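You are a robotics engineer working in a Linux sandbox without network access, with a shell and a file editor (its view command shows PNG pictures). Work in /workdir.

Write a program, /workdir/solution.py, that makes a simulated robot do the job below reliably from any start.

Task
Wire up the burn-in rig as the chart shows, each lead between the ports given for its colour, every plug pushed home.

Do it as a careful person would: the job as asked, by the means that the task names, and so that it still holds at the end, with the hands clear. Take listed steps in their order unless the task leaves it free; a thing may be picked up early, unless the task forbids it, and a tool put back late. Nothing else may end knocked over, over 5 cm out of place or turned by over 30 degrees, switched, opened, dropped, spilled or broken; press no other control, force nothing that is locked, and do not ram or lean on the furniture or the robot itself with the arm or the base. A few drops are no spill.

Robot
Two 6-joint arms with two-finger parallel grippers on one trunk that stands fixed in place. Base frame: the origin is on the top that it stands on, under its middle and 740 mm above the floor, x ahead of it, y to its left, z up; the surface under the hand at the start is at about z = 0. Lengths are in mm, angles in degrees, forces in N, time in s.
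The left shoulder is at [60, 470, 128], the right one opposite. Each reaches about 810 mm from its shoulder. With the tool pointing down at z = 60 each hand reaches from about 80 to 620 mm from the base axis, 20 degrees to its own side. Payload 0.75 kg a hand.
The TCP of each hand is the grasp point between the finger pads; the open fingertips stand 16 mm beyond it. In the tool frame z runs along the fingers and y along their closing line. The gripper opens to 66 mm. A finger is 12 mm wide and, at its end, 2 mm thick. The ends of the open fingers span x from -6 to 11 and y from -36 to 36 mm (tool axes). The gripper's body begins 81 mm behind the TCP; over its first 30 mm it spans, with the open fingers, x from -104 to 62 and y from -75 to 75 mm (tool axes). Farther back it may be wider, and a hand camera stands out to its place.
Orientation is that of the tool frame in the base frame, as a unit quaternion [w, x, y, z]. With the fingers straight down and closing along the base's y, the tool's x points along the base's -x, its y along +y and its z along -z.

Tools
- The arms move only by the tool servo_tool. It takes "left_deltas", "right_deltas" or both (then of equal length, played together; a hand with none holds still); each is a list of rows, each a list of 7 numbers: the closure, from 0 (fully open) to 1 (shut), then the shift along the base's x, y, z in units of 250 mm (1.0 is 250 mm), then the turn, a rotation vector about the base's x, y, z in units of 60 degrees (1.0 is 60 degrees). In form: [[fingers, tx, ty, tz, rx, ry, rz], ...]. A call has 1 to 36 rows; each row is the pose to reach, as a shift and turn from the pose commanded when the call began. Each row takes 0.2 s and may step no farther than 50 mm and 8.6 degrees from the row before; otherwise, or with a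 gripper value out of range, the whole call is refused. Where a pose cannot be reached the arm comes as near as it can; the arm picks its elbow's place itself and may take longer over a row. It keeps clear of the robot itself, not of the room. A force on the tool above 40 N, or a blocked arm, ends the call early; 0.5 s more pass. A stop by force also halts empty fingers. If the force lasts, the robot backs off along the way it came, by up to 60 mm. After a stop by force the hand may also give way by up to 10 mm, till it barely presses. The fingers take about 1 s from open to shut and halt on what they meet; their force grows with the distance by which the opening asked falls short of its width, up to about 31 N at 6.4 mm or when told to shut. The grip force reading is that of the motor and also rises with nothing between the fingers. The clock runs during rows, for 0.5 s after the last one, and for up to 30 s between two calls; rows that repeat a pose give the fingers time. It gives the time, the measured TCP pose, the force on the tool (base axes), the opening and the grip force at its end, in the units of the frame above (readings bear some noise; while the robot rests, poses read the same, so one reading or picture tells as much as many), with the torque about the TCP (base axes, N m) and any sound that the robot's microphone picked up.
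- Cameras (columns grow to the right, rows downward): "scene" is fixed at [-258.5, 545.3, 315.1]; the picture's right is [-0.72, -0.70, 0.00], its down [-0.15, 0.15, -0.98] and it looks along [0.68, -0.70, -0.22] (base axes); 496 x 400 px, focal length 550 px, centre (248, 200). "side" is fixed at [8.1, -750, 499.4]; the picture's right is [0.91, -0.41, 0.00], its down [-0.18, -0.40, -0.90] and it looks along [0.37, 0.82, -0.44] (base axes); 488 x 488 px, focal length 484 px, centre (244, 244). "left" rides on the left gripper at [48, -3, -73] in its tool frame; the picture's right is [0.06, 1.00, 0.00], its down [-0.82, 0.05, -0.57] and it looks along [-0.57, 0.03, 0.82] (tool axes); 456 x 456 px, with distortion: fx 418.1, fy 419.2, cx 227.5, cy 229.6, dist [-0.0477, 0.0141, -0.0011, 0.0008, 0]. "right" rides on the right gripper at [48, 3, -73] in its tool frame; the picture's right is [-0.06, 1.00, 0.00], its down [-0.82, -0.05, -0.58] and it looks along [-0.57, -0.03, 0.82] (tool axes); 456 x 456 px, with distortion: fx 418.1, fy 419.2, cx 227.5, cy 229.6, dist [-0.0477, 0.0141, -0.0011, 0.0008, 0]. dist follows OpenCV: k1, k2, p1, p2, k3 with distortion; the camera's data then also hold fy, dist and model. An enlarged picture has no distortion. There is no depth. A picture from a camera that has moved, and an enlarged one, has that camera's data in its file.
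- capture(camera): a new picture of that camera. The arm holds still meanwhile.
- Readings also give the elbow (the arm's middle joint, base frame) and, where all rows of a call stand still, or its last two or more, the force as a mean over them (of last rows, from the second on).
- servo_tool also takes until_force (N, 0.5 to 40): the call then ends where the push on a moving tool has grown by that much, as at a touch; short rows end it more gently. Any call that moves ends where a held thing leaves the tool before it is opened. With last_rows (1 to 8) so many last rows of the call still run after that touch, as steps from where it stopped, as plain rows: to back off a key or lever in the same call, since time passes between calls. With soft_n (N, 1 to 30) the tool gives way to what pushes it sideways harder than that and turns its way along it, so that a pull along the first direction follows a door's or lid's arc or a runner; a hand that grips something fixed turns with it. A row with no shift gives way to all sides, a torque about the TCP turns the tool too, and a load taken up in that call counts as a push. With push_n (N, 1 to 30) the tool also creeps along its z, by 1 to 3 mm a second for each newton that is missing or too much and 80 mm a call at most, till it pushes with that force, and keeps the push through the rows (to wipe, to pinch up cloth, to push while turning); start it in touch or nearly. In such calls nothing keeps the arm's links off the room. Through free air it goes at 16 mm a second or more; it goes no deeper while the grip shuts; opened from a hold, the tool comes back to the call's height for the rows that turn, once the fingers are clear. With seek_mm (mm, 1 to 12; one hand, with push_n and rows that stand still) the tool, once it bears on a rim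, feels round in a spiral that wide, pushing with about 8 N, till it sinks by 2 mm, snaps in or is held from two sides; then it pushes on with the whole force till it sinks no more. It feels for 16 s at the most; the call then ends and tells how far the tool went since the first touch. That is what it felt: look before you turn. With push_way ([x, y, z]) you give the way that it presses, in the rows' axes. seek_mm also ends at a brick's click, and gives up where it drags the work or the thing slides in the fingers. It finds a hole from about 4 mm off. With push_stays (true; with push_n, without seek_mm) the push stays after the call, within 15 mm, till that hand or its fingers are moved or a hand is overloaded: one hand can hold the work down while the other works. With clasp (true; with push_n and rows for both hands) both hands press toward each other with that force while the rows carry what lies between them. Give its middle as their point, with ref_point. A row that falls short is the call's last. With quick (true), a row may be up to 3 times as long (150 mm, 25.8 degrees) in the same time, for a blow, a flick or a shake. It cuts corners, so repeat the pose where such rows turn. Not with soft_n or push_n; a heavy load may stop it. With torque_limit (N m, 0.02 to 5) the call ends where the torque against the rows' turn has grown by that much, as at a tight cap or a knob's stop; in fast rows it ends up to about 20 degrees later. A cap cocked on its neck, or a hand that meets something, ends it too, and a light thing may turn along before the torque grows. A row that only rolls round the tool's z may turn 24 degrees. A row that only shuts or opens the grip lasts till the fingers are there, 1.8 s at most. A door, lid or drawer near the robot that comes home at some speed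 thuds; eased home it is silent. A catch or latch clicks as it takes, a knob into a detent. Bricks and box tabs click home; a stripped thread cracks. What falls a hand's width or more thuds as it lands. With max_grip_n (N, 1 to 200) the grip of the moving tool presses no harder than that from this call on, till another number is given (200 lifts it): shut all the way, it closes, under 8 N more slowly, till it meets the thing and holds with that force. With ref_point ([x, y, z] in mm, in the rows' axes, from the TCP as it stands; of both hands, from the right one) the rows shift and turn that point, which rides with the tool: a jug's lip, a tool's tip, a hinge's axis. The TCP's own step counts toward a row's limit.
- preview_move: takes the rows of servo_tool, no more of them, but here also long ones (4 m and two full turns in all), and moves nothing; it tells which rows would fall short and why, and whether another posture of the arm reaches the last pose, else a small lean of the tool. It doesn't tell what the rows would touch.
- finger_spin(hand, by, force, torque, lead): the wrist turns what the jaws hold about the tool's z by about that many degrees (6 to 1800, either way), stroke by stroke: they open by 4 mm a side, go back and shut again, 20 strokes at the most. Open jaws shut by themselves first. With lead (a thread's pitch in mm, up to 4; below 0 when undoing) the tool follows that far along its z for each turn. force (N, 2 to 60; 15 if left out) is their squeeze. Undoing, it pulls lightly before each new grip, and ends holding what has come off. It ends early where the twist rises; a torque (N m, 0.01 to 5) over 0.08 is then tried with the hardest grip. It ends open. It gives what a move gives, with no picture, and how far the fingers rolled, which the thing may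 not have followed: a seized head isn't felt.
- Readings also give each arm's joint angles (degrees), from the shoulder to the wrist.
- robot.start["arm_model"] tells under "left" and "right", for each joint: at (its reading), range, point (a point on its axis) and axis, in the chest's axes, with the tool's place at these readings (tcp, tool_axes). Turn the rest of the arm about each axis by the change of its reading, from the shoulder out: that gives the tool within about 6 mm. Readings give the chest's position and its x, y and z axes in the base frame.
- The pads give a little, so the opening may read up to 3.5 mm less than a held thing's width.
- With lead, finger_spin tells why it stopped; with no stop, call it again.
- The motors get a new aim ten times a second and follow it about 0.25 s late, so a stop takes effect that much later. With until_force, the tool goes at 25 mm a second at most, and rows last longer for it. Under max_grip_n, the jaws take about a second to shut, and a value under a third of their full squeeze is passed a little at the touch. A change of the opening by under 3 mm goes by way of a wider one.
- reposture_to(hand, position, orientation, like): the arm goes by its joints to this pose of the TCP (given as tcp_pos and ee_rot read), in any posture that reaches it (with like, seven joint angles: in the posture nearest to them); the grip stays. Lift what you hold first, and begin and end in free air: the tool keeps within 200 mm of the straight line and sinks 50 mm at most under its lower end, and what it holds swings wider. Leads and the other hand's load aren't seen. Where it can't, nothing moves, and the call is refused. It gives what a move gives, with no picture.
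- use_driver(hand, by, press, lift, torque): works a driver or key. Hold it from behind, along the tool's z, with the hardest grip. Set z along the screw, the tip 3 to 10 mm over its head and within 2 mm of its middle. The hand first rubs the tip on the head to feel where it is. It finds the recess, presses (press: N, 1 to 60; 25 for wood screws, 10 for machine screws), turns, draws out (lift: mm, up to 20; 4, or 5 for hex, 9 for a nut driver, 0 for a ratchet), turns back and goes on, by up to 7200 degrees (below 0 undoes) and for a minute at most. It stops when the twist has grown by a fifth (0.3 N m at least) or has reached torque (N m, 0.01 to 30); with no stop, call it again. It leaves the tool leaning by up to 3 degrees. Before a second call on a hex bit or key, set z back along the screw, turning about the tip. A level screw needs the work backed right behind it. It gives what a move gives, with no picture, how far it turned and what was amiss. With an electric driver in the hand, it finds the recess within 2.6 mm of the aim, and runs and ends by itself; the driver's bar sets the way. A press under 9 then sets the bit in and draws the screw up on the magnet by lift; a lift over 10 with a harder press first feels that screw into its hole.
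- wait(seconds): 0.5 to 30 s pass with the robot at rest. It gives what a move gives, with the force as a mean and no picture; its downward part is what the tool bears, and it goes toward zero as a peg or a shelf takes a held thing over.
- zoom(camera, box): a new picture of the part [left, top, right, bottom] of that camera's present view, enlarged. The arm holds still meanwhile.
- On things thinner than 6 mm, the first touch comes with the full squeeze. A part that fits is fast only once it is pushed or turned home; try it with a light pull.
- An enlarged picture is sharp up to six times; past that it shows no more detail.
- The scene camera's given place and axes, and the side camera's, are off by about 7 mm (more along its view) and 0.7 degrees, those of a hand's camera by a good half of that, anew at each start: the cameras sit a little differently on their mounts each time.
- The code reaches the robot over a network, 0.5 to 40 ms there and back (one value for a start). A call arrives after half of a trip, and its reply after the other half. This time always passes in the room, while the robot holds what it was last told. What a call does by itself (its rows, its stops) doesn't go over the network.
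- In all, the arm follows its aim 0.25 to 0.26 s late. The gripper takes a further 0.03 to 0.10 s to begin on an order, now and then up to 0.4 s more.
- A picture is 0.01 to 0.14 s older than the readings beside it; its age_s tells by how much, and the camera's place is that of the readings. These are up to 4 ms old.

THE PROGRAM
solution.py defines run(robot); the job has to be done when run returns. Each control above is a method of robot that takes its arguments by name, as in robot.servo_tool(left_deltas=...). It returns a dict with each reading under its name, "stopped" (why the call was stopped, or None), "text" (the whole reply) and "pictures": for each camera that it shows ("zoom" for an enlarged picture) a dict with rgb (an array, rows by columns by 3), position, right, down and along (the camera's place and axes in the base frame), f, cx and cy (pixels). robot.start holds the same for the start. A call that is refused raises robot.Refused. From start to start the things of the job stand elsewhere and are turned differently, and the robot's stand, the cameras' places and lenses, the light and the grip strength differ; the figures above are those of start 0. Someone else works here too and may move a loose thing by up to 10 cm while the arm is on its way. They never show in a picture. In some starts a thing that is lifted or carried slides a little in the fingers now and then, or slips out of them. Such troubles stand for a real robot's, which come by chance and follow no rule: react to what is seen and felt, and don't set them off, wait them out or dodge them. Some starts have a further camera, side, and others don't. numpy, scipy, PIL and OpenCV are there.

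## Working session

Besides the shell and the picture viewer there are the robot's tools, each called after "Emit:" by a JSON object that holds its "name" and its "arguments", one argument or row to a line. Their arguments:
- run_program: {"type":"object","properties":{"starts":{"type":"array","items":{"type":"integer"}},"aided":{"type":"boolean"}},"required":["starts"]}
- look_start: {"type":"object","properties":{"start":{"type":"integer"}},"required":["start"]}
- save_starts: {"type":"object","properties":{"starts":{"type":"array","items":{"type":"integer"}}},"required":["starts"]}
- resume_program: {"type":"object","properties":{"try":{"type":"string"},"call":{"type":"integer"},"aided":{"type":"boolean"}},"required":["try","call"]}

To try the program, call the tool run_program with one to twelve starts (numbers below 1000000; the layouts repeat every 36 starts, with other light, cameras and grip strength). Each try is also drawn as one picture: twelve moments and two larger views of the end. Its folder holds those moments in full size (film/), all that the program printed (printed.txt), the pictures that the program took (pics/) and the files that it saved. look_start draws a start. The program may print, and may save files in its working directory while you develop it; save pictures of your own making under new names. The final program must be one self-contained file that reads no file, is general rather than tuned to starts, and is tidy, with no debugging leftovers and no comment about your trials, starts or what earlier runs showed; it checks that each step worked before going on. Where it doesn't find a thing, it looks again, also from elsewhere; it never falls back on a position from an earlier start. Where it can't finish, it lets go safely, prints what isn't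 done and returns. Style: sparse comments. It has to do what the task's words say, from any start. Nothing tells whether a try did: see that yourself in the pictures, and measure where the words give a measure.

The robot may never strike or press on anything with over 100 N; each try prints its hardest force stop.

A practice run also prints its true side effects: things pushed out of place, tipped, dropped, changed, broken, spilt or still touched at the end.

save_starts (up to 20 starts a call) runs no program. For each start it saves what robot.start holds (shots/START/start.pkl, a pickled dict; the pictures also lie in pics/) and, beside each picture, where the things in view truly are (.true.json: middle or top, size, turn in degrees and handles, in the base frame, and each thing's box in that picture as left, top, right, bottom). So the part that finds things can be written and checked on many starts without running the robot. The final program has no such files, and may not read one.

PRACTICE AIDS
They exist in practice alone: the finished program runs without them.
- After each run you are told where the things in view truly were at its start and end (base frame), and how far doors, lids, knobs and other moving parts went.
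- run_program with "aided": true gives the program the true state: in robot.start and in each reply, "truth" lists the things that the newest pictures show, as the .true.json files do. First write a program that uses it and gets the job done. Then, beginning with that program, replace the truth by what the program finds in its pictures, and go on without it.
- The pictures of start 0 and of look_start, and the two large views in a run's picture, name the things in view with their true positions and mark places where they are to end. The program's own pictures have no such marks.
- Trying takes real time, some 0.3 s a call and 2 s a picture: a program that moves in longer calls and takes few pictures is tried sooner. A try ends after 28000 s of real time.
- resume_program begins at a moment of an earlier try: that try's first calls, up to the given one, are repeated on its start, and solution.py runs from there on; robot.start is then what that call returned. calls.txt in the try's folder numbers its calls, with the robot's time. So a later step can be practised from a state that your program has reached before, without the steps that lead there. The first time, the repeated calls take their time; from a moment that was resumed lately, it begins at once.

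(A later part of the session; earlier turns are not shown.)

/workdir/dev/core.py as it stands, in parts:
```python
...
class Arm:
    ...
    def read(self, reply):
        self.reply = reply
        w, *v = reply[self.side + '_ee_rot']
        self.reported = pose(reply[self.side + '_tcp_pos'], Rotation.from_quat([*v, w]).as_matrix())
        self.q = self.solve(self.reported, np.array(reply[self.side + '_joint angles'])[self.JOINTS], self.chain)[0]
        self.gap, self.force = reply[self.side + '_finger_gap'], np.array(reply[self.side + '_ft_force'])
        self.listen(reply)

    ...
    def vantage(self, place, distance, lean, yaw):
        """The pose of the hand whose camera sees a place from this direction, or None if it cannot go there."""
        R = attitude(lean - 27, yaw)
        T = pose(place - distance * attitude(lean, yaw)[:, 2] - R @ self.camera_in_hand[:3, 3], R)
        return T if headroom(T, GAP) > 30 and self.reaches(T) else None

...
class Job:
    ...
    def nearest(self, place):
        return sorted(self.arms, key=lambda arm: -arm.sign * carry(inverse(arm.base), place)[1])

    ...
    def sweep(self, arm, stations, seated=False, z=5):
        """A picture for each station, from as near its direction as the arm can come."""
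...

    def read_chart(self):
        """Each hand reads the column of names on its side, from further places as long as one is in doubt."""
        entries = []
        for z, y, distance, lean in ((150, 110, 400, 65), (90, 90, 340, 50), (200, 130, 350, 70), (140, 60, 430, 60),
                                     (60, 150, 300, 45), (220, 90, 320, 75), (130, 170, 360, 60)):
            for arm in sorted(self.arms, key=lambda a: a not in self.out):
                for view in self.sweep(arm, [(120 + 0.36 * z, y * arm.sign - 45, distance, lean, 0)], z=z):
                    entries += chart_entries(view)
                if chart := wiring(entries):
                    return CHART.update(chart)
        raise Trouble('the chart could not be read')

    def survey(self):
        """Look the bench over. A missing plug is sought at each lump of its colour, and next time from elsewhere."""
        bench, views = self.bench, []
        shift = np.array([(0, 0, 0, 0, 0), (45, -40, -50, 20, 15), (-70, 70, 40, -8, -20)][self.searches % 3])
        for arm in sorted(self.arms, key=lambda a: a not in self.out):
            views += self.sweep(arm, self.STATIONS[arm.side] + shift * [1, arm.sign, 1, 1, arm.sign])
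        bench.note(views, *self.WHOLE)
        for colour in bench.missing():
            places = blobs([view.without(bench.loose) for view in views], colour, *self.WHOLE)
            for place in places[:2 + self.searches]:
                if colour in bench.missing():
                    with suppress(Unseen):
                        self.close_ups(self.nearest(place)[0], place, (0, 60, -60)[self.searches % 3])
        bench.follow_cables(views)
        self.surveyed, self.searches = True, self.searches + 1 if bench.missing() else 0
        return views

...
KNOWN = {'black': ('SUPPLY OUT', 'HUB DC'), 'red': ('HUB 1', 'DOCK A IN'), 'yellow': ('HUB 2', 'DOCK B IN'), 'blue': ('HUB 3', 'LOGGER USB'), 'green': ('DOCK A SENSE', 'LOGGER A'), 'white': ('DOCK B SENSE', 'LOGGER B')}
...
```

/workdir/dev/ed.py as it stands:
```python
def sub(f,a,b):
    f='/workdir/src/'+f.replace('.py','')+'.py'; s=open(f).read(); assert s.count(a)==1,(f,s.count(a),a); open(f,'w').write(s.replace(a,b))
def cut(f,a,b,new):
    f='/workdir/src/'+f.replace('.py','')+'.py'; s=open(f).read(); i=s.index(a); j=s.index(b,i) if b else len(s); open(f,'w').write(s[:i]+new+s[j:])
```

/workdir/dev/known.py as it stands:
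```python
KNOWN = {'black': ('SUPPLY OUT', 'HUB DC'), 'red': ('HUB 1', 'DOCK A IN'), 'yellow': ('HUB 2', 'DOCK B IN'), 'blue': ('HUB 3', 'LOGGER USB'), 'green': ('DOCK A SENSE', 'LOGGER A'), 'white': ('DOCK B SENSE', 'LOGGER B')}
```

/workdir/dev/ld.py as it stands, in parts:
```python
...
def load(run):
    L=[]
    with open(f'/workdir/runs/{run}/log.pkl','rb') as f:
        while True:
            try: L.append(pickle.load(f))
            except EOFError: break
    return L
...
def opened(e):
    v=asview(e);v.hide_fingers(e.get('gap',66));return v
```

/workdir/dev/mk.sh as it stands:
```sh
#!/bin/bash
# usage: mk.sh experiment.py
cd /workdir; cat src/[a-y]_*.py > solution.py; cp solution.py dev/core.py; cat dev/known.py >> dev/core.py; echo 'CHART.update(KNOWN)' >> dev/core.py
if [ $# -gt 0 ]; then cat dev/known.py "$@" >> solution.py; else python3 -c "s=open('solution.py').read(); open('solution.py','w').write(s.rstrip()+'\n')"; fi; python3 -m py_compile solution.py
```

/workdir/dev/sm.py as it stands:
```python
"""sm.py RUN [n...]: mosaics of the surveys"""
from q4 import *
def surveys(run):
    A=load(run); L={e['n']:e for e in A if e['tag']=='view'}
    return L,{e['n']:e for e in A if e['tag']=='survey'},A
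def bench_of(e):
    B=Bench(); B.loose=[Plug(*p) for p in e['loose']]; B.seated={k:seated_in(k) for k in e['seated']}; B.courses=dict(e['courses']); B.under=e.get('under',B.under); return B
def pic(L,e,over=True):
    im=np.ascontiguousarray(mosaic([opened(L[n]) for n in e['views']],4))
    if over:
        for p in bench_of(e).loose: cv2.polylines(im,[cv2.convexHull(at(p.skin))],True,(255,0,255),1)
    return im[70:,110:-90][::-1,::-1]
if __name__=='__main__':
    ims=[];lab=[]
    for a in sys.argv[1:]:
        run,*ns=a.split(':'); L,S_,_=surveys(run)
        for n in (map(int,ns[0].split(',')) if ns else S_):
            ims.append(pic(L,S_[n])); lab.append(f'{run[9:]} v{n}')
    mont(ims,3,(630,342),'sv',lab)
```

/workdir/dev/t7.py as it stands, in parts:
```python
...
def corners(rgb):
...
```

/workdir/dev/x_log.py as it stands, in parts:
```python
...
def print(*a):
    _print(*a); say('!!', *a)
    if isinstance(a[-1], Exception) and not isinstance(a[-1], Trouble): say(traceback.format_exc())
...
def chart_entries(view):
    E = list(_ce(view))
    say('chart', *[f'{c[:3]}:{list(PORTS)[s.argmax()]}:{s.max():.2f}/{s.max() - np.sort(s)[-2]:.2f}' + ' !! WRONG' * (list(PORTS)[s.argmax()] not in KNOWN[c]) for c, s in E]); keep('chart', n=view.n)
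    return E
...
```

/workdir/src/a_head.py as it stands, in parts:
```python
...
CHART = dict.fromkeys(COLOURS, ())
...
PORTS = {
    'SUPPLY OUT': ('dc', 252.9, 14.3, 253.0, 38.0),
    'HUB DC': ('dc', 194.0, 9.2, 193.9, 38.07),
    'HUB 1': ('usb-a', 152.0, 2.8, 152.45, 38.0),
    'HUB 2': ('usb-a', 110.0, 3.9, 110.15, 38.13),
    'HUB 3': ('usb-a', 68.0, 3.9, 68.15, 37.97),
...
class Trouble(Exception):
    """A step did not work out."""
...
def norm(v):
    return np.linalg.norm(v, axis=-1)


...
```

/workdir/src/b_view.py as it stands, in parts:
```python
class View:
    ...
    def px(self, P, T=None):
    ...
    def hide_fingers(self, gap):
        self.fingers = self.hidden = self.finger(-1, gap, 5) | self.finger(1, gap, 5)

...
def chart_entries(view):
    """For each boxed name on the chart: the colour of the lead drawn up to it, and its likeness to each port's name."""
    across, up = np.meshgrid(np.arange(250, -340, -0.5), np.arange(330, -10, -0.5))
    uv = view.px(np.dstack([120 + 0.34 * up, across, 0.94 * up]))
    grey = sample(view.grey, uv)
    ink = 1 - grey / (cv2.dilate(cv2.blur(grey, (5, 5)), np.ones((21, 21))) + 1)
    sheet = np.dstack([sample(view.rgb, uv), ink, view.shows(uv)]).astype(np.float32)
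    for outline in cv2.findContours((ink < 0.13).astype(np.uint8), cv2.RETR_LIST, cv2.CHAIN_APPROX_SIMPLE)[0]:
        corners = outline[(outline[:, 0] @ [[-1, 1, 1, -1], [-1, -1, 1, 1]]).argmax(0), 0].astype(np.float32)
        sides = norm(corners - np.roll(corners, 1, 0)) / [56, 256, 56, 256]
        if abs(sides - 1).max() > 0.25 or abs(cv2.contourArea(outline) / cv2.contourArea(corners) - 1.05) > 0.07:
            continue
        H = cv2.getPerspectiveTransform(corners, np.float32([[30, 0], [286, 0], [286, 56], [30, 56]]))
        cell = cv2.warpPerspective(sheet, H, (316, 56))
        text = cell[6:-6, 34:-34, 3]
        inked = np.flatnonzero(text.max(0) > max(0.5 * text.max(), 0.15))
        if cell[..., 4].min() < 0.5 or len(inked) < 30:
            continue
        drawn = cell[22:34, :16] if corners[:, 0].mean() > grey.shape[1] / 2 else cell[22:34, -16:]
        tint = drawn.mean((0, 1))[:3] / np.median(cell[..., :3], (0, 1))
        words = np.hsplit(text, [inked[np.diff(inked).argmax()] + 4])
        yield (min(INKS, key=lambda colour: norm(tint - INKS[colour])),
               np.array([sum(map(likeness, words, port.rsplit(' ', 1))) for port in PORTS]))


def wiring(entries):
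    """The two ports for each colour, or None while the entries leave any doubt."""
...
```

View /workdir/v/sv.png

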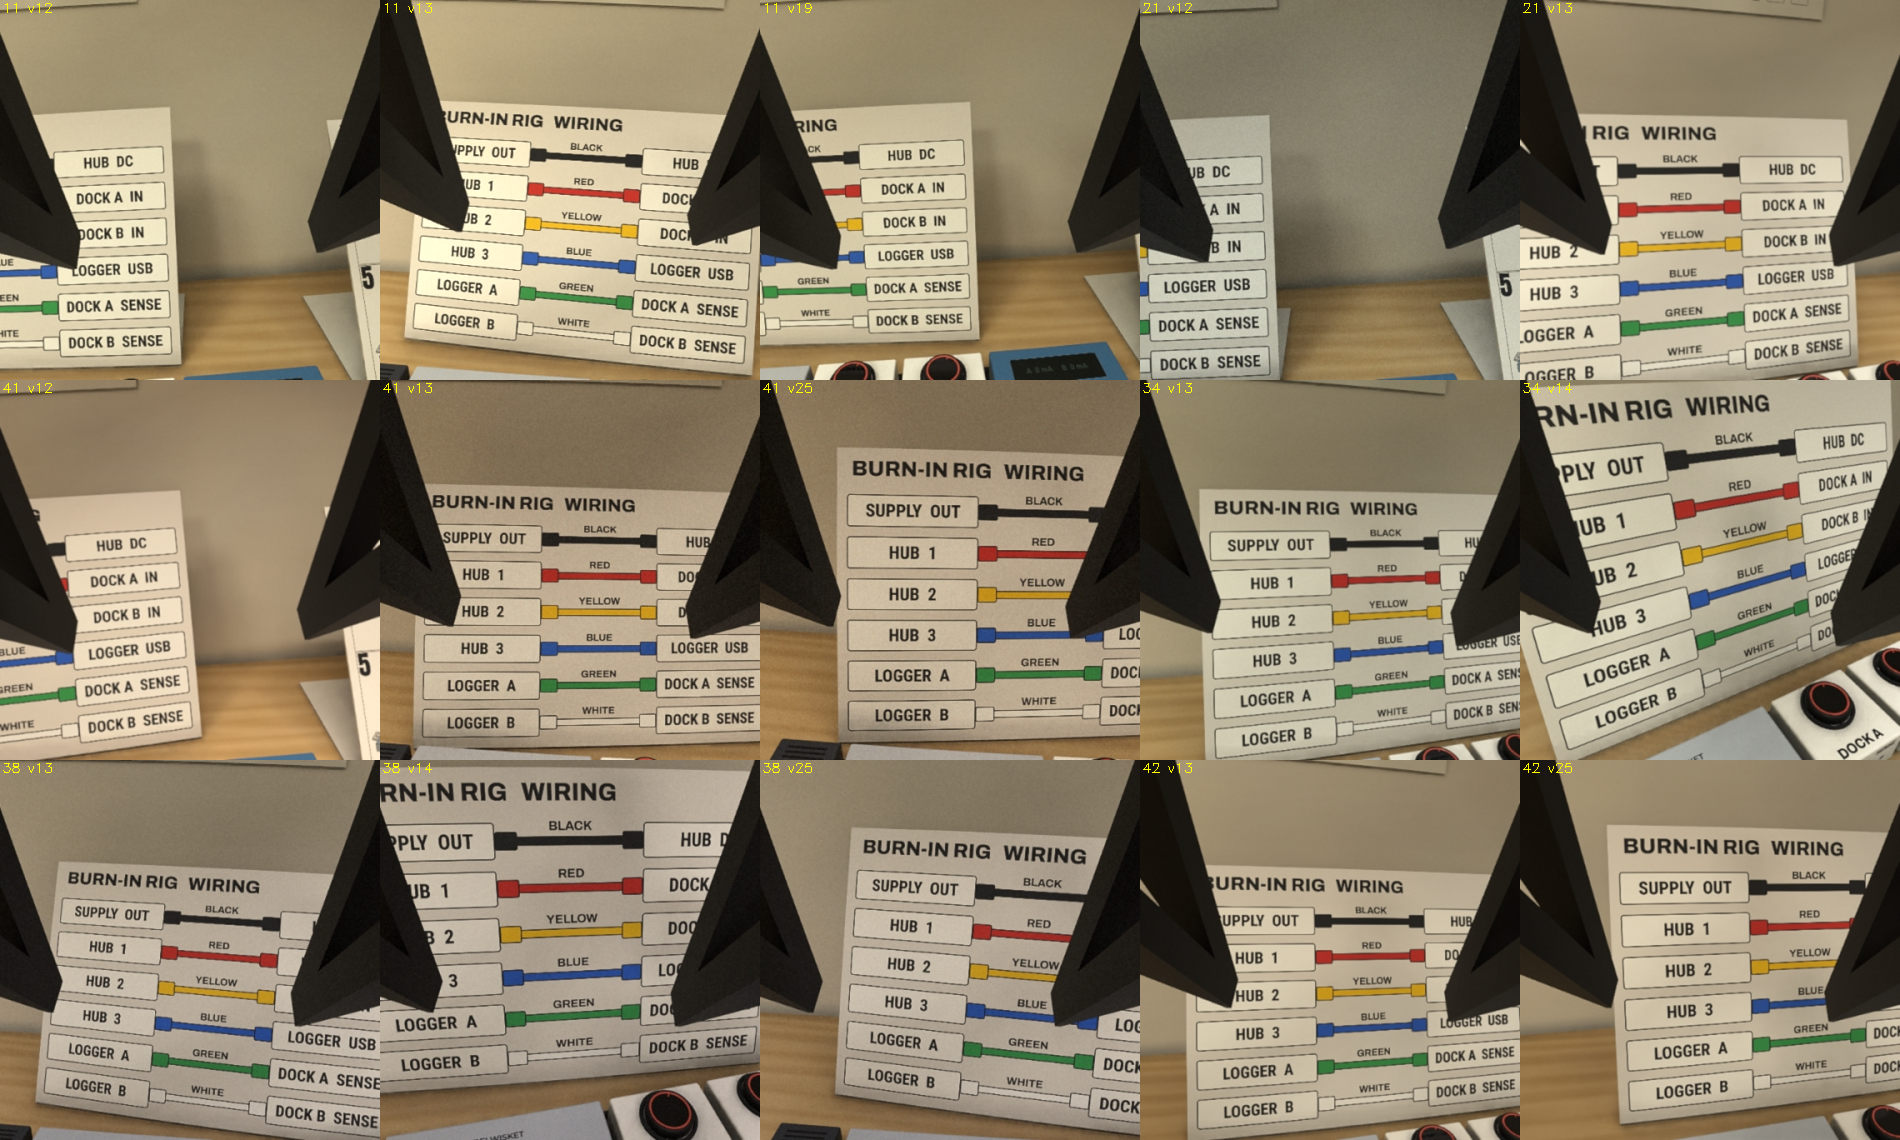

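View /workdir/v/all.png

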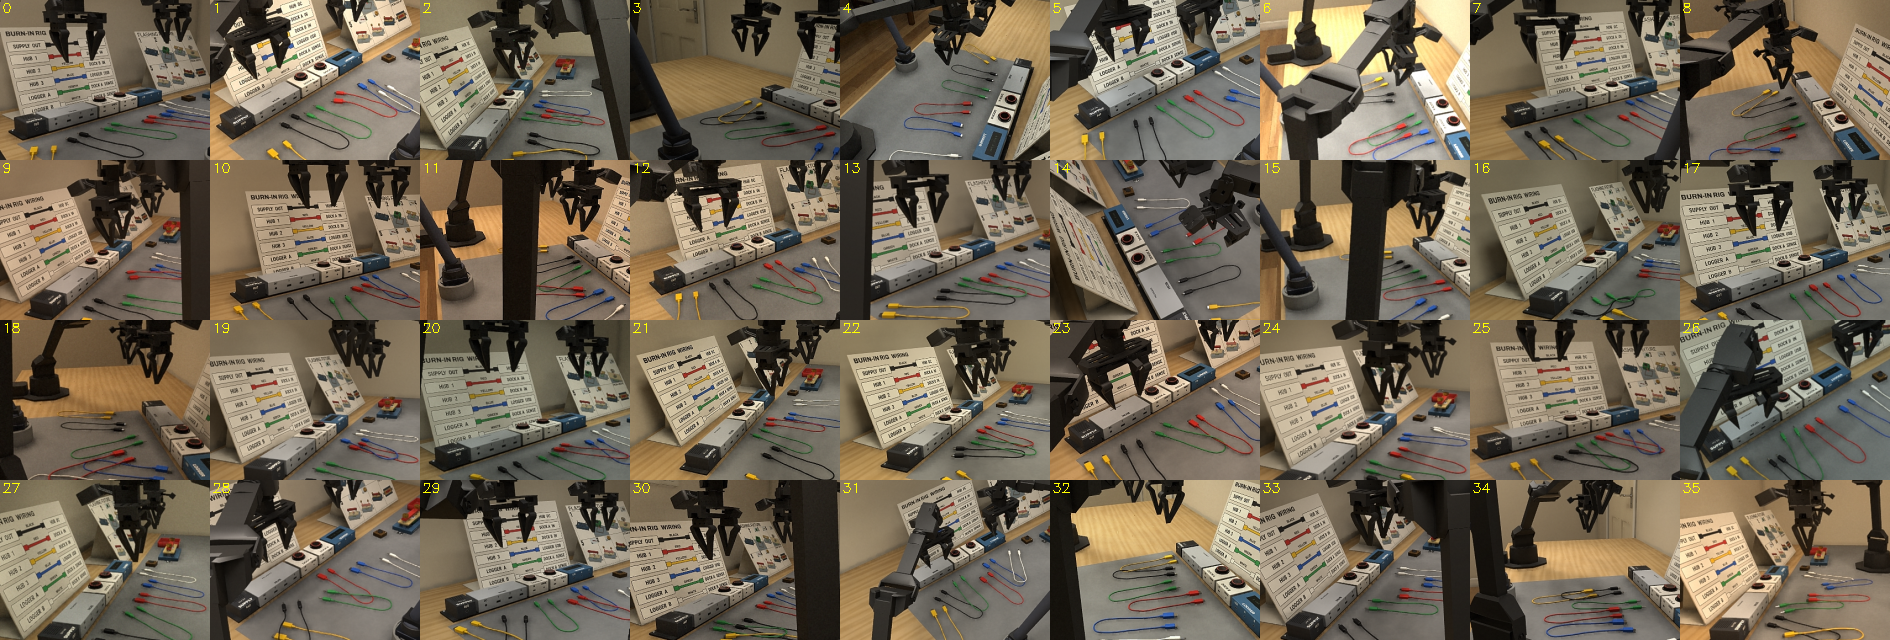

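```bash
cd /workdir/dev; python3 - <<'E'
from ed import *
sub('b_view', """    across, up = np.meshgrid(np.arange(250, -340, -0.5), np.arange(330, -10, -0.5))
    uv = view.px(np.dstack([120 + 0.34 * up, across, 0.94 * up]))
""", """    across, up = np.meshgrid(np.arange(450, -400, -0.5), np.arange(330, -10, -0.5))
    uv = view.px(np.dstack([130 + 0.34 * up, across, 0.94 * up]))
""")
sub('b_view', """[[30, 0], [286, 0], [286, 56], [30, 56]]""", """[[20, 0], [276, 0], [276, 56], [20, 56]]""")
sub('b_view', "(316, 56)", "(296, 56)")
sub('b_view', "cell[6:-6, 34:-34, 3]", "cell[6:-6, 24:-24, 3]")
sub('b_view', """        drawn = cell[22:34, :16] if corners[:, 0].mean() > grey.shape[1] / 2 else cell[22:34, -16:]
        tint = drawn.mean((0, 1))[:3] / np.median(cell[..., :3], (0, 1))
""", """        paper, *ends = (np.median(part, (0, 1))[:3] for part in (cell, cell[22:34, 2:12], cell[22:34, -12:-2]))
        tint = max(ends / paper, key=lambda end: norm(end - 1))
""")
cut('g_job', "    def read_chart(self):", "    def survey(self):", '''    def read_chart(self):
        """Look along the back of the rig until every name on the chart has been read."""
        entries = []
        for (z, lean), y in product(((140, 65), (90, 52), (190, 72)), (-150, -70, 120, 200, 280, 30, -230)):
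            for view in self.sweep(self.nearest([0, y, 0])[0], [(130 + 0.36 * z, y, 410, lean, 0)], z=z):
                entries += chart_entries(view)
            if chart := wiring(entries):
                return CHART.update(chart)
        raise Trouble('the chart could not be read')

''')
E
./mk.sh dev/x_log.py; cat > c4.py <<'E'
from sm import *
import glob
from multiprocessing import Pool
def one(d):
    run=d.split('/')[-1]; L,S_,A=surveys(run); out=[]; ALL=[]
    for e in A:
        if e['tag']=='chart':
            v=opened(L[e['n']]); v.hide_fingers(66); E=list(chart_entries(v)); ALL+=E
            out.append(f"{len(E)}"+''.join(f'!{c}:{list(PORTS)[s.argmax()]}:{s.max():.2f}' for c,s in E if list(PORTS)[s.argmax()] not in KNOWN[c]))
    print(run,*out,wiring(ALL)==KNOWN,'min score %.2f min margin %.2f'%(min(s.max() for c,s in ALL),min(s.max()-np.sort(s)[-2] for c,s in ALL)),flush=True)
Pool(2).map(one,sorted(glob.glob(f'/workdir/runs/{sys.argv[1]}_*')),1)
E
time python3 c4.py 023; cat > c3.py <<'E'
from sm import *
R=pickle.load(open('bench36.pkl','rb'))
changes = sorted(product(range(0, 31, 6), range(-75, 76, 15)), key=lambda c: 2.5 * c[0] + abs(c[1]))
for s in (2,4,18,19,31):
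    arms,B=R[s]; J=Job.__new__(Job); J.arms=arms; print(s,arms[0].x[:2].round())
    for z,lean in ((140, 65), (90, 52), (190, 72)):
        o=[]
        for y in (-150, -70, 120, 200, 280, 30, -230):
            arm=J.nearest([0,y,0])[0]
            o.append(next(((arm.side[0],a,b) for a,b in changes if (T:=arm.vantage(np.array([130+.36*z,y,z]),410,lean+a,b)) is not None),None))
        print('  ',o)
E
python3 c3.py
```

```text
023_start118 6 3 2 6 4 4 True min score 1.13 min margin 0.12
023_start111 2 6 1 1 1 3 3 6 0 1 1 1 0 3 False min score 1.09 min margin 0.11
023_start121 3 2 1 0 0 2 6 2 0 0 1 0 0 2 False min score 1.07 min margin 0.10
023_start128 3 4 2 2 2 2 4 6 0 1 0 2 0 3 False min score 0.79 min margin 0.07
023_start134 6 3 2 6 2 2 4 6 0 1 0 3 2 6 True min score 1.02 min margin 0.07
023_start135 6 5 2 6 2 2 6 6 0 1 0 2 2 6 True min score 1.00 min margin 0.08
023_start136 2 4 6 0 0 1 6 3 0 0 2 0 0 2 False min score 1.11 min margin 0.10
023_start139 6 6 6 True min score 1.02 min margin 0.10
023_start138 2 3 0 1 2 1 2 6 0 2 0 1 0 6 True min score 1.03 min margin 0.07
023_start141 2 3 0 2 1 2 3 6 0 0 0 1 1 5 True min score 1.04 min margin 0.08
023_start143 6 6 True min score 1.16 min margin 0.12
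023_start142 6 3 1 6 2 2 5 6 0 1 1 3 2 3 False min score 0.97 min margin 0.09
2 [-416.   82.]
   [('r', 0, 0), ('r', 0, 0), ('l', 0, 0), ('l', 0, 0), ('l', 0, 0), ('r', 0, 0), ('r', 0, 0)]
   [('r', 0, 0), ('r', 0, 0), ('l', 0, 0), ('l', 0, 0), ('l', 0, 0), ('r', 0, 0), ('r', 0, 0)]
   [('r', 0, 0), ('r', 0, 0), ('l', 0, 0), ('l', 0, 0), ('l', 0, 0), ('r', 0, 0), ('r', 0, 0)]
4 [-465.   82.]
   [('r', 0, 0), ('r', 0, 0), ('l', 0, 0), ('l', 0, 0), ('l', 0, 0), ('r', 0, 0), ('r', 0, 0)]
   [('r', 0, 0), ('r', 0, 0), ('l', 0, -15), ('l', 0, 0), ('l', 0, 0), ('r', 0, 15), ('r', 0, 0)]
   [('r', 0, 0), ('r', 0, 0), ('l', 0, 0), ('l', 0, 0), ('l', 0, 0), ('r', 0, 0), ('r', 0, 0)]
18 [-412.  134.]
   [('r', 0, 0), ('r', 0, 0), ('r', 0, 0), ('l', 0, 0), ('l', 0, 0), ('r', 0, 0), ('r', 0, 0)]
   [('r', 0, 0), ('r', 0, 0), ('r', 0, 15), ('l', 0, 0), ('l', 0, 0), ('r', 0, 0), ('r', 0, 0)]
   [('r', 0, 0), ('r', 0, 0), ('r', 0, 0), ('l', 0, 0), ('l', 0, 0), ('r', 0, 0), ('r', 0, 0)]
19 [-470.   33.]
   [('r', 0, 0), ('r', 0, 0), ('l', 0, 0), ('l', 0, 0), ('l', 0, 0), ('l', 0, -15), ('r', 0, 0)]
   [('r', 0, 0), ('r', 0, 0), ('l', 0, 0), ('l', 0, 0), ('l', 0, 0), ('l', 0, -15), ('r', 0, 0)]
   [('r', 0, 0), ('r', 0, 0), ('l', 0, 0), ('l', 0, 0), ('l', 0, 0), ('l', 0, 0), ('r', 0, 0)]
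31 [-461.  134.]
   [('r', 0, 0), ('r', 0, 0), ('r', 0, 0), ('l', 0, 0), ('l', 0, 0), ('r', 0, 0), ('r', 0, 0)]
   [('r', 0, 0), ('r', 0, 0), ('r', 0, 15), ('l', 0, 0), ('l', 0, 0), ('r', 0, 0), ('r', 0, 0)]
   [('r', 0, 0), ('r', 0, 0), ('r', 0, 0), ('l', 0, 0), ('l', 0, 0), ('r', 0, 0), ('r', 0, 0)]
real	0m21.266s
user	0m35.990s
sys	0m4.333s
```

```bash
cd /workdir/dev; f(){ awk -v a=$2 -v b=$3 '{t=substr($1,2)+0} t>=a && t<=b' ../runs/$1/say.txt | grep -v "text None \['stops\|under" | cut -c1-170; echo; }; f 023_start128 975 1085; f 023_start134 735 830; f 023_start143 890 985; f 023_start111 690 720
```

```text
[981s v192]   seen right blue usb-c [-28.0, -205.4, 5.1] y-47 r1 p0 m0.93 f0.96
[987s v193]   pick tilt 32 yaw -47 low 0.9 gap 25.0 run 0 back 28.5 cost 1.5 harm 0.8
[991s v193]   down [ -35.1 -197.6   19.1] [-0.7  2.8  2.7  0.4 -0.2  0.2] [-2.4  2.8  7.7]
[992s v193]   grip 11.5 12.9 3.2 low 1.5
[993s v193]   grip 2.2 12.0 18.9 low 1.3
[999s v194]   in hand [ 1.2 -0.1  1.8 -0.   0.7  0.1]  
[1010s v194]   press 3.0 [-8.7  1.9 -4.1 -0.1  1.   0.1] [-19.9  -2.2   2.1]
[1011s v194]   press 6.0 [-7.5  1.4 -3.5  0.1  0.8 -0.1] [-22.5  -1.2   1.8]
[1013s v194]   press 9.0 [-6.5  1.  -3.2  0.1  0.8 -0.2] [-26.   -1.8   1.2]
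[1014s v194]   press 12.0 [-4.3  1.  -1.8  0.1  0.5  0. ] [-26.2  -0.8   2.1]
[1015s v194]   press 15.0 [ 3.7  0.1  3.5  0.6 -0.2  0.1] [-23.2  -0.2   5.7]
[1015s v194]   !! push failed
[1017s v195]   in hand [-3.8  0.2 -1.6  0.  -6.7 -0.3]  !! slid
[1028s v195]   press 3.0 [ 0.6 -0.8  1.5 -0.1  0.4 -0. ] [-13.7  -1.9   6.1]
[1029s v195]   press 6.0 [ 0.7 -0.6  1.5  0.2  0.5 -0.4] [-16.7  -2.7   4.8]
[1030s v195]   press 9.0 [ 0.9 -0.3  1.7  0.2  0.5 -0.2] [-19.6  -3.    5.4]
[1032s v195]   press 12.0 [ 2.9 -0.6  3.   0.3  0.3 -0.5] [-19.1  -1.9   8.2]
[1033s v195]   press 15.0 [10.  -1.3  7.9  0.6 -0.9 -0.7] [-11.7   2.    4.5]
[1033s v195]   !! push failed
[1035s v196]   in hand [-0.3 -0.1  0.4  0.  -2.5  0. ]  
[1041s v196]   press 3.0 [ 4.5 -1.9  1.8  0.3 -0.1 -0.4] [-3.3 -1.6 -0.4]
[1042s v196]   press 6.0 [ 8.5 -4.7  2.7 -0.  -0.3 -0.6] [-3.1 -2.2  0.5]
[1043s v196]   press 9.0 [ 9.9 -5.8  3.2  0.1 -0.5 -1.1] [-1.5 -1.   0.1]
[1045s v196]   press 12.0 [10.3 -6.   3.3  0.2 -0.4 -0.9] [-10.5  -3.   -0.9]
[1046s v196]   press 15.0 [10.4 -6.   3.3  0.2 -0.4 -1. ] [-17.   -2.5   2.6]
[1046s v196]   !! push failed
[1048s v197]   in hand [-0.2  0.  -0.3  0.  -0.2  0. ]  
[1057s v197]   press 3.0 [ 4.9 -0.2  2.5  0.  -0.4 -0.2] [-2.7 -3.  -0.1]
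[1058s v197]   press 6.0 [ 8.6 -3.2  3.4  0.1 -0.4 -0.4] [-2.9 -1.7 -0.1]
[1059s v197]   press 9.0 [10.1 -4.5  4.   0.1 -0.6 -0.9] [-8.5 -3.8  0.6]
[1060s v197]   press 12.0 [10.2 -4.4  4.   0.3 -0.5 -0.6] [-10.5  -2.5  -0.4]
[1062s v197]   press 15.0 [10.1 -4.4  3.9  0.2 -0.4 -0.8] [-14.8  -2.7   2.3]
[1062s v197]   !! push failed
[1064s v198]   in hand [  2.6   0.    5.3   0.  -11.4  -0.1]  !! slid
[1068s v198]   press 3.0 [ 5.8 -2.4  1.8  0.1 -0.3 -0.3] [-3.7 -2.2  0.5]
[1070s v198]   press 6.0 [ 8.  -3.8  2.9  0.  -0.4 -0.5] [-2.8 -1.5 -0.5]
[1071s v198]   press 9.0 [11.4 -7.   3.5  0.2 -0.8 -0.8] [-5.  -1.7  0.4]
[1072s v198]   press 12.0 [11.5 -7.   3.5  0.3 -0.7 -0.5] [-8.  -1.2  0.2]
[1074s v198]   press 15.0 [11.4 -7.   3.6  0.3 -0.6 -0.7] [-11.1   0.7  -3.5]
[1074s v198]   !! push failed
[1077s v198]   !! NOT SEATED LOGGER USB 9
[1082s v198]   LAY bluc(-45,-172,-38,m0.00)

[757s v151]   seen right red usb-c [-108.1, -47.0, 4.3] y18 r4 p1 m0.81 f1.00
[762s v152]   pick tilt 25 yaw 18 low 0.8 gap 25.0 run 35 back 0 cost 1.0 harm 0.0
[766s v152]   down [-78.4 -37.2  19. ] [-0.2  0.4  1.2 -0.1 -0.2  0.1] [-3.1 -2.7  0.6]
[769s v152]   grip 11.5 11.0 0.2 low 0.1
[770s v152]   grip 2.2 2.1 0.0 low 0.3
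[770s v152] !! Trying again: the fingers closed to 2.1 mm on the red plug
[772s v152]   grip 11.1 11.0 0.1 low 0.6
[797s v161] survey redc(-129,-46,-48) blua(-94,-149,7) bluc(-57,-176,16) grek(-67,49,-7) grek(-56,77,-12) whik(-87,-311,-2) whik(-88,-264,-1)
[797s v161] PLAN redc(-129,-46,-48) DOCK A IN  outlook 2.3 real 1379
[815s v164]   seen right red usb-c [-129.3, -45.8, 4.6] y-49 r0 p1 m0.97 f1.00
[821s v165]   pick tilt 25 yaw -49 low 0.8 gap 21.5 run 0 back 28.5 cost 1.2 harm 0.1
[824s v165]   down [-133.6  -38.2   19. ] [-0.6  0.3  0.5 -0.1  0.2 -0.4] [0.4 1.1 0. ]
[824s v165]   grip 11.5 12.7 5.4 low 0.2
[826s v165]   grip 2.2 12.0 28.4 low -0.0

[911s v164]   seen right blue usb-c [-70.7, -192.2, 4.6] y-45 r-1 p0 m0.86 f0.87
[918s v165]   pick tilt 32 yaw -45 low 0.8 gap 20.0 run -45 back 23.5 cost 4.3 harm 1.9
[923s v165]   down [-108.1 -158.1   19. ] [-0.9 -1.9 -1.1 -0.6  0.   0. ] [-1.1 -0.7  1.6]
[927s v165]   grip 11.5 11.0 0.0 low -0.3
[928s v165]   grip 2.2 3.0 2.4 low -0.1
[928s v165] !! Trying again: the fingers closed to 3.0 mm on the blue plug
[930s v165]   grip 12.0 12.0 0.0 low 0.0
[957s v174] survey bluc(-60,-207,-50,m0.60) whik(-97,-303,-17) whik(-87,-258,-14)
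[957s v174] PLAN bluc(-60,-207,-50,m0.60) LOGGER USB  outlook 2.2 real 1835
[975s v177]   seen right blue usb-c [-60.2, -207.1, 4.4] y-50 r0 p-0 m0.74 f0.93
[982s v178]   pick tilt 32 yaw -50 low 0.8 gap 20.0 run -45 back 23.5 cost 3.2 harm 0.8

[694s v130]   seen left black dc [-113.7, 180.4, 5.9] y-84 r1 p-4 m0.96 f1.00
[702s v131]   pick tilt 25 yaw -84 low 0.8 gap 24.0 run 0 back 0 cost 0.0 harm 0.0
[704s v131]   down [-114.1  184.    19. ] [ 0.6  0.2 -0.1  0.   0.1 -0.1] [-1.6  1.7  1.4]
[705s v131]   grip 10.5 11.8 4.1 low 1.0
[706s v131]   grip 2.2 10.9 25.1 low 1.2
[714s v132]   in hand [0. 0. 0. 0. 0. 0.] !! unsure 
[715s v132]   !! NOT SEATED HUB DC 5
```

```bash
cd /workdir && ls && wc -l src/*.py && cat dev/mk.sh && cat dev/x_log.py && ls runs | tail -15
```

```text
__pycache__
dev
old
pics
runs
shots
solution.py
src
start0
v
  140 src/a_head.py
  306 src/b_view.py
  303 src/c_arm.py
  212 src/d_plug.py
  126 src/e_clutter.py
  272 src/f_bench.py
  518 src/g_job.py
 1877 total
#!/bin/bash
# usage: mk.sh experiment.py
cd /workdir; cat src/[a-y]_*.py > solution.py; cp solution.py dev/core.py; cat dev/known.py >> dev/core.py; echo 'CHART.update(KNOWN)' >> dev/core.py
if [ $# -gt 0 ]; then cat dev/known.py "$@" >> solution.py; else python3 -c "s=open('solution.py').read(); open('solution.py','w').write(s.rstrip()+'\n')"; fi; python3 -m py_compile solution.py
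import pickle, time, traceback
np.set_printoptions(linewidth=200, suppress=True, precision=1)
_N = [0]; _T0 = time.time(); _CLK = [0]; _JOB = []
def keep(tag, view=None, **kw):
    if view is not None:
        kw.update({k: view.__dict__[k] for k in ('size', 'f', 'c', 'dist', 'T', 'hand', 'q', 'reported')}, rgb=view.rgb.astype(np.uint8))
    with open('log.pkl', 'ab') as f: pickle.dump(dict(tag=tag, **kw), f)
def say(*a):
    with open('say.txt', 'a') as f: _print(f'[{_CLK[0]:.0f}s v{_N[0] - 1}]', *a, file=f)
_print = print
def print(*a):
    _print(*a); say('!!', *a)
    if isinstance(a[-1], Exception) and not isinstance(a[-1], Trouble): say(traceback.format_exc())
def show(p): return f"{p.colour} {p.kind} {p.middle.round(1).tolist()} y{p.yaw:.0f} r{np.degrees(np.arctan2(p.T[2,1],p.T[2,2])):.0f} p{np.degrees(np.arcsin(p.T[2,0])):.0f} m{p.match:.2f} f{p.fill:.2f}"
def brief(p): return f"{p.colour[:3]}{p.kind[-1]}({p.middle[0]:.0f},{p.middle[1]:.0f},{p.yaw:.0f}{',EDGE' * bool(p.on_edge)}{f',m{p.score:.2f}' * bool(p.score < .65)})"
def gshow(g): return g and f"tilt {g.tilt} yaw {g.yaw:.0f} low {g.low:.1f} gap {g.gap:.1f} run {g.run} back {g.back} cost {g.cost:.1f} harm {g.harm:.1f}{' BOOT' * (not g.firm)}"
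def dump(ps): return [(p.colour, p.kind, p.T) for p in ps]
def hook(cls, name, before=None, after=None):
    f = getattr(cls, name)
    def g(self, *a, **k):
        if before: before(self, *a, **k)
        try: r = f(self, *a, **k)
        except Unseen:
            if name in ('inspect', 'confirm'): say('!! unseen in', name)
            raise
        if after: after(self, r, *a, **k)
        return r
    setattr(cls, name, g)
def _look(self, v, *a, **k):
    v.n = _N[0]; keep('view', v, n=_N[0], gap=self.gap, side=self.side, seated=dump(_JOB[0].bench.seated.values())); _N[0] += 1
hook(Job, '__init__', after=lambda s, r, *a: _JOB.append(s))
hook(Arm, 'look', after=_look)
def _sent(self, r, *a, **k):
    _CLK[0] = self.reply['clock']; self.force = np.array(self.reply[self.side + '_ft_force'])
    extra = [t for t in self.reply['text'].split('\n') if t and not t.startswith(('left', 'right', 'chest', 'clock', 'truth'))]
    if extra or self.reply['stopped']: say('  text', self.reply['stopped'], extra)
    if norm(self.force) > 30: say('  force', self.force)
    if time.time() - _T0 > 5400: raise SystemExit('too long')
hook(Arm, 'send', after=_sent)
hook(Arm, 'find_fingers', after=lambda s, r, *a: r or say('!! fingers', r))
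hook(Arm, 'grip', after=lambda s, r, gap, **k: gap > 16 or say('  grip', round(gap, 1), s.gap, s.reply[s.side + '_grip_force'], 'low', carry(s.hand, [TIP_BACK, 0, TIP_Z])[2].round(1)))
_H = [None, None]
hook(Arm, 'press', after=lambda s, r, T, F: say('  press', norm(F), _H[0] and between(socket(_H[1]), s.hand @ _H[0].T), s.force))
def _arms(s): keep('arms', arms=[{k: v for k, v in a.__dict__.items() if k not in ('robot', 'reply')} for a in s.arms])
hook(Job, 'begin', after=lambda s, r: (say('begin', s.arms[0].x[:3]), _arms(s)))
def _surv(s, r, *a):
    say('survey', *map(brief, s.bench.loose), *(['!! missing', s.bench.missing()] if s.bench.missing() else []))
    say('  under', *[f'{a[:3]}<{b[:3]}:{n:.0f}/{c}' for (a, b), (n, c) in s.bench.under.items() if c and (s.bench.open_ports(a) or s.bench.open_ports(b))])
    keep('survey', n=_N[0] - 1, views=[v.n for v in r], loose=dump(s.bench.loose), seated=dict(zip(s.bench.seated, dump(s.bench.seated.values()))), courses=s.bench.courses, under=s.bench.under, tries=s.tries)
hook(Job, 'survey', after=_surv)
hook(Clutter, '__init__', after=lambda s, r, views, *a: setattr(s, 'views', views))
def _inspected(s, r, arm, plug):
    plug, c = r
    say('  seen', arm.side, show(plug))
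    keep('clutter', n=_N[0] - 1, views=[v.n for v in c.views], points=c.points, colours=c.colours, plugs=dump(c.plugs), target=c.plugs.index(plug))
hook(Job, 'inspect', after=_inspected)
hook(Job, 'confirm')
hook(Job, 'plan', after=lambda s, r: say('PLAN', brief(r[0]), r[1], {id(None): '', id(s.PARKS): 'park', id(s.RELAYS): 'relay'}[id(r[2])], f'outlook {min(s.bench.layout().outlook.values()):.1f} real {time.time() - _T0:.0f}'))
hook(Job, 'straddle', before=lambda s, arm, plug, g: say('  pick', gshow(g)))
hook(Job, 'descend', after=lambda s, r, arm, T, *a: say('  down' if r else '  !! blocked', T[:3, 3], between(T, arm.hand), arm.force))
def _inh0(s, arm, held): _H[0] = held; held.was = held.T
def _inh(s, r, arm, held):
    d = between(np.eye(4), inverse(held.was) @ held.T)
    say('  in hand', d, '!! unsure' * (r is None), '!! slid' * bool(norm(d[:3]) > 3))
    keep('inhand', n=_N[0] - 1, colour=held.colour, kind=held.kind, before=held.was, after=held.T)
hook(Job, 'in_hand', before=_inh0, after=_inh)
def _pin(s, arm, held, port): _H[:] = held, port
hook(Job, 'push', after=lambda s, r, *a: r or say('  !! push failed'))
hook(Job, 'plug_in', before=_pin, after=lambda s, r, arm, held, port: say('  SEATED' if r else '  !! NOT SEATED', port, len(s.bench.seated) + r))
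hook(Bench, 'move', after=lambda s, r, plug, goal: goal.port or say('  LAY', brief(goal)))
hook(Job, 'nudge', before=lambda s, arm, plug, *a: say('  NUDGE'))
hook(Job, 'check', before=lambda s, p: say('check', len(p)), after=lambda s, r, *a: say('checked', r))
def _cp(s, arm, port, views): _H[0] = None; keep('check', n=_N[0] - 1, port=port, views=[v.n for v in views])
hook(Job, 'check_port', before=_cp, after=lambda s, r, arm, port, v: r or say('  !! port', port, 'kept' if port in s.bench.seated else 'EMPTY'))
hook(Job, 'press_in', before=lambda s, arm, port, p, v: say('  PRESS', port, p.T[0, 3].round(1), show(p)))
_ce = chart_entries
def chart_entries(view):
    E = list(_ce(view))
    say('chart', *[f'{c[:3]}:{list(PORTS)[s.argmax()]}:{s.max():.2f}/{s.max() - np.sort(s)[-2]:.2f}' + ' !! WRONG' * (list(PORTS)[s.argmax()] not in KNOWN[c]) for c, s in E]); keep('chart', n=view.n)
    return E
_rc = Job.read_chart
def _read(s):
    try: _rc(s)
    except Trouble as t: say('!!', t)
    say('CHART ok' if CHART == KNOWN else f'!! CHART {CHART}'); CHART.update(KNOWN)
Job.read_chart = _read
_run = run
def run(robot):
    try: _run(robot)
    except SystemExit: say('!! too long')
    except BaseException:
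        say('!!', traceback.format_exc()); raise
    say('END real', round(time.time() - _T0))
022_start4
022_start6
022_start8
023_start111
023_start118
023_start121
023_start128
023_start134
023_start135
023_start136
023_start138
023_start139
023_start141
023_start142
023_start143
```

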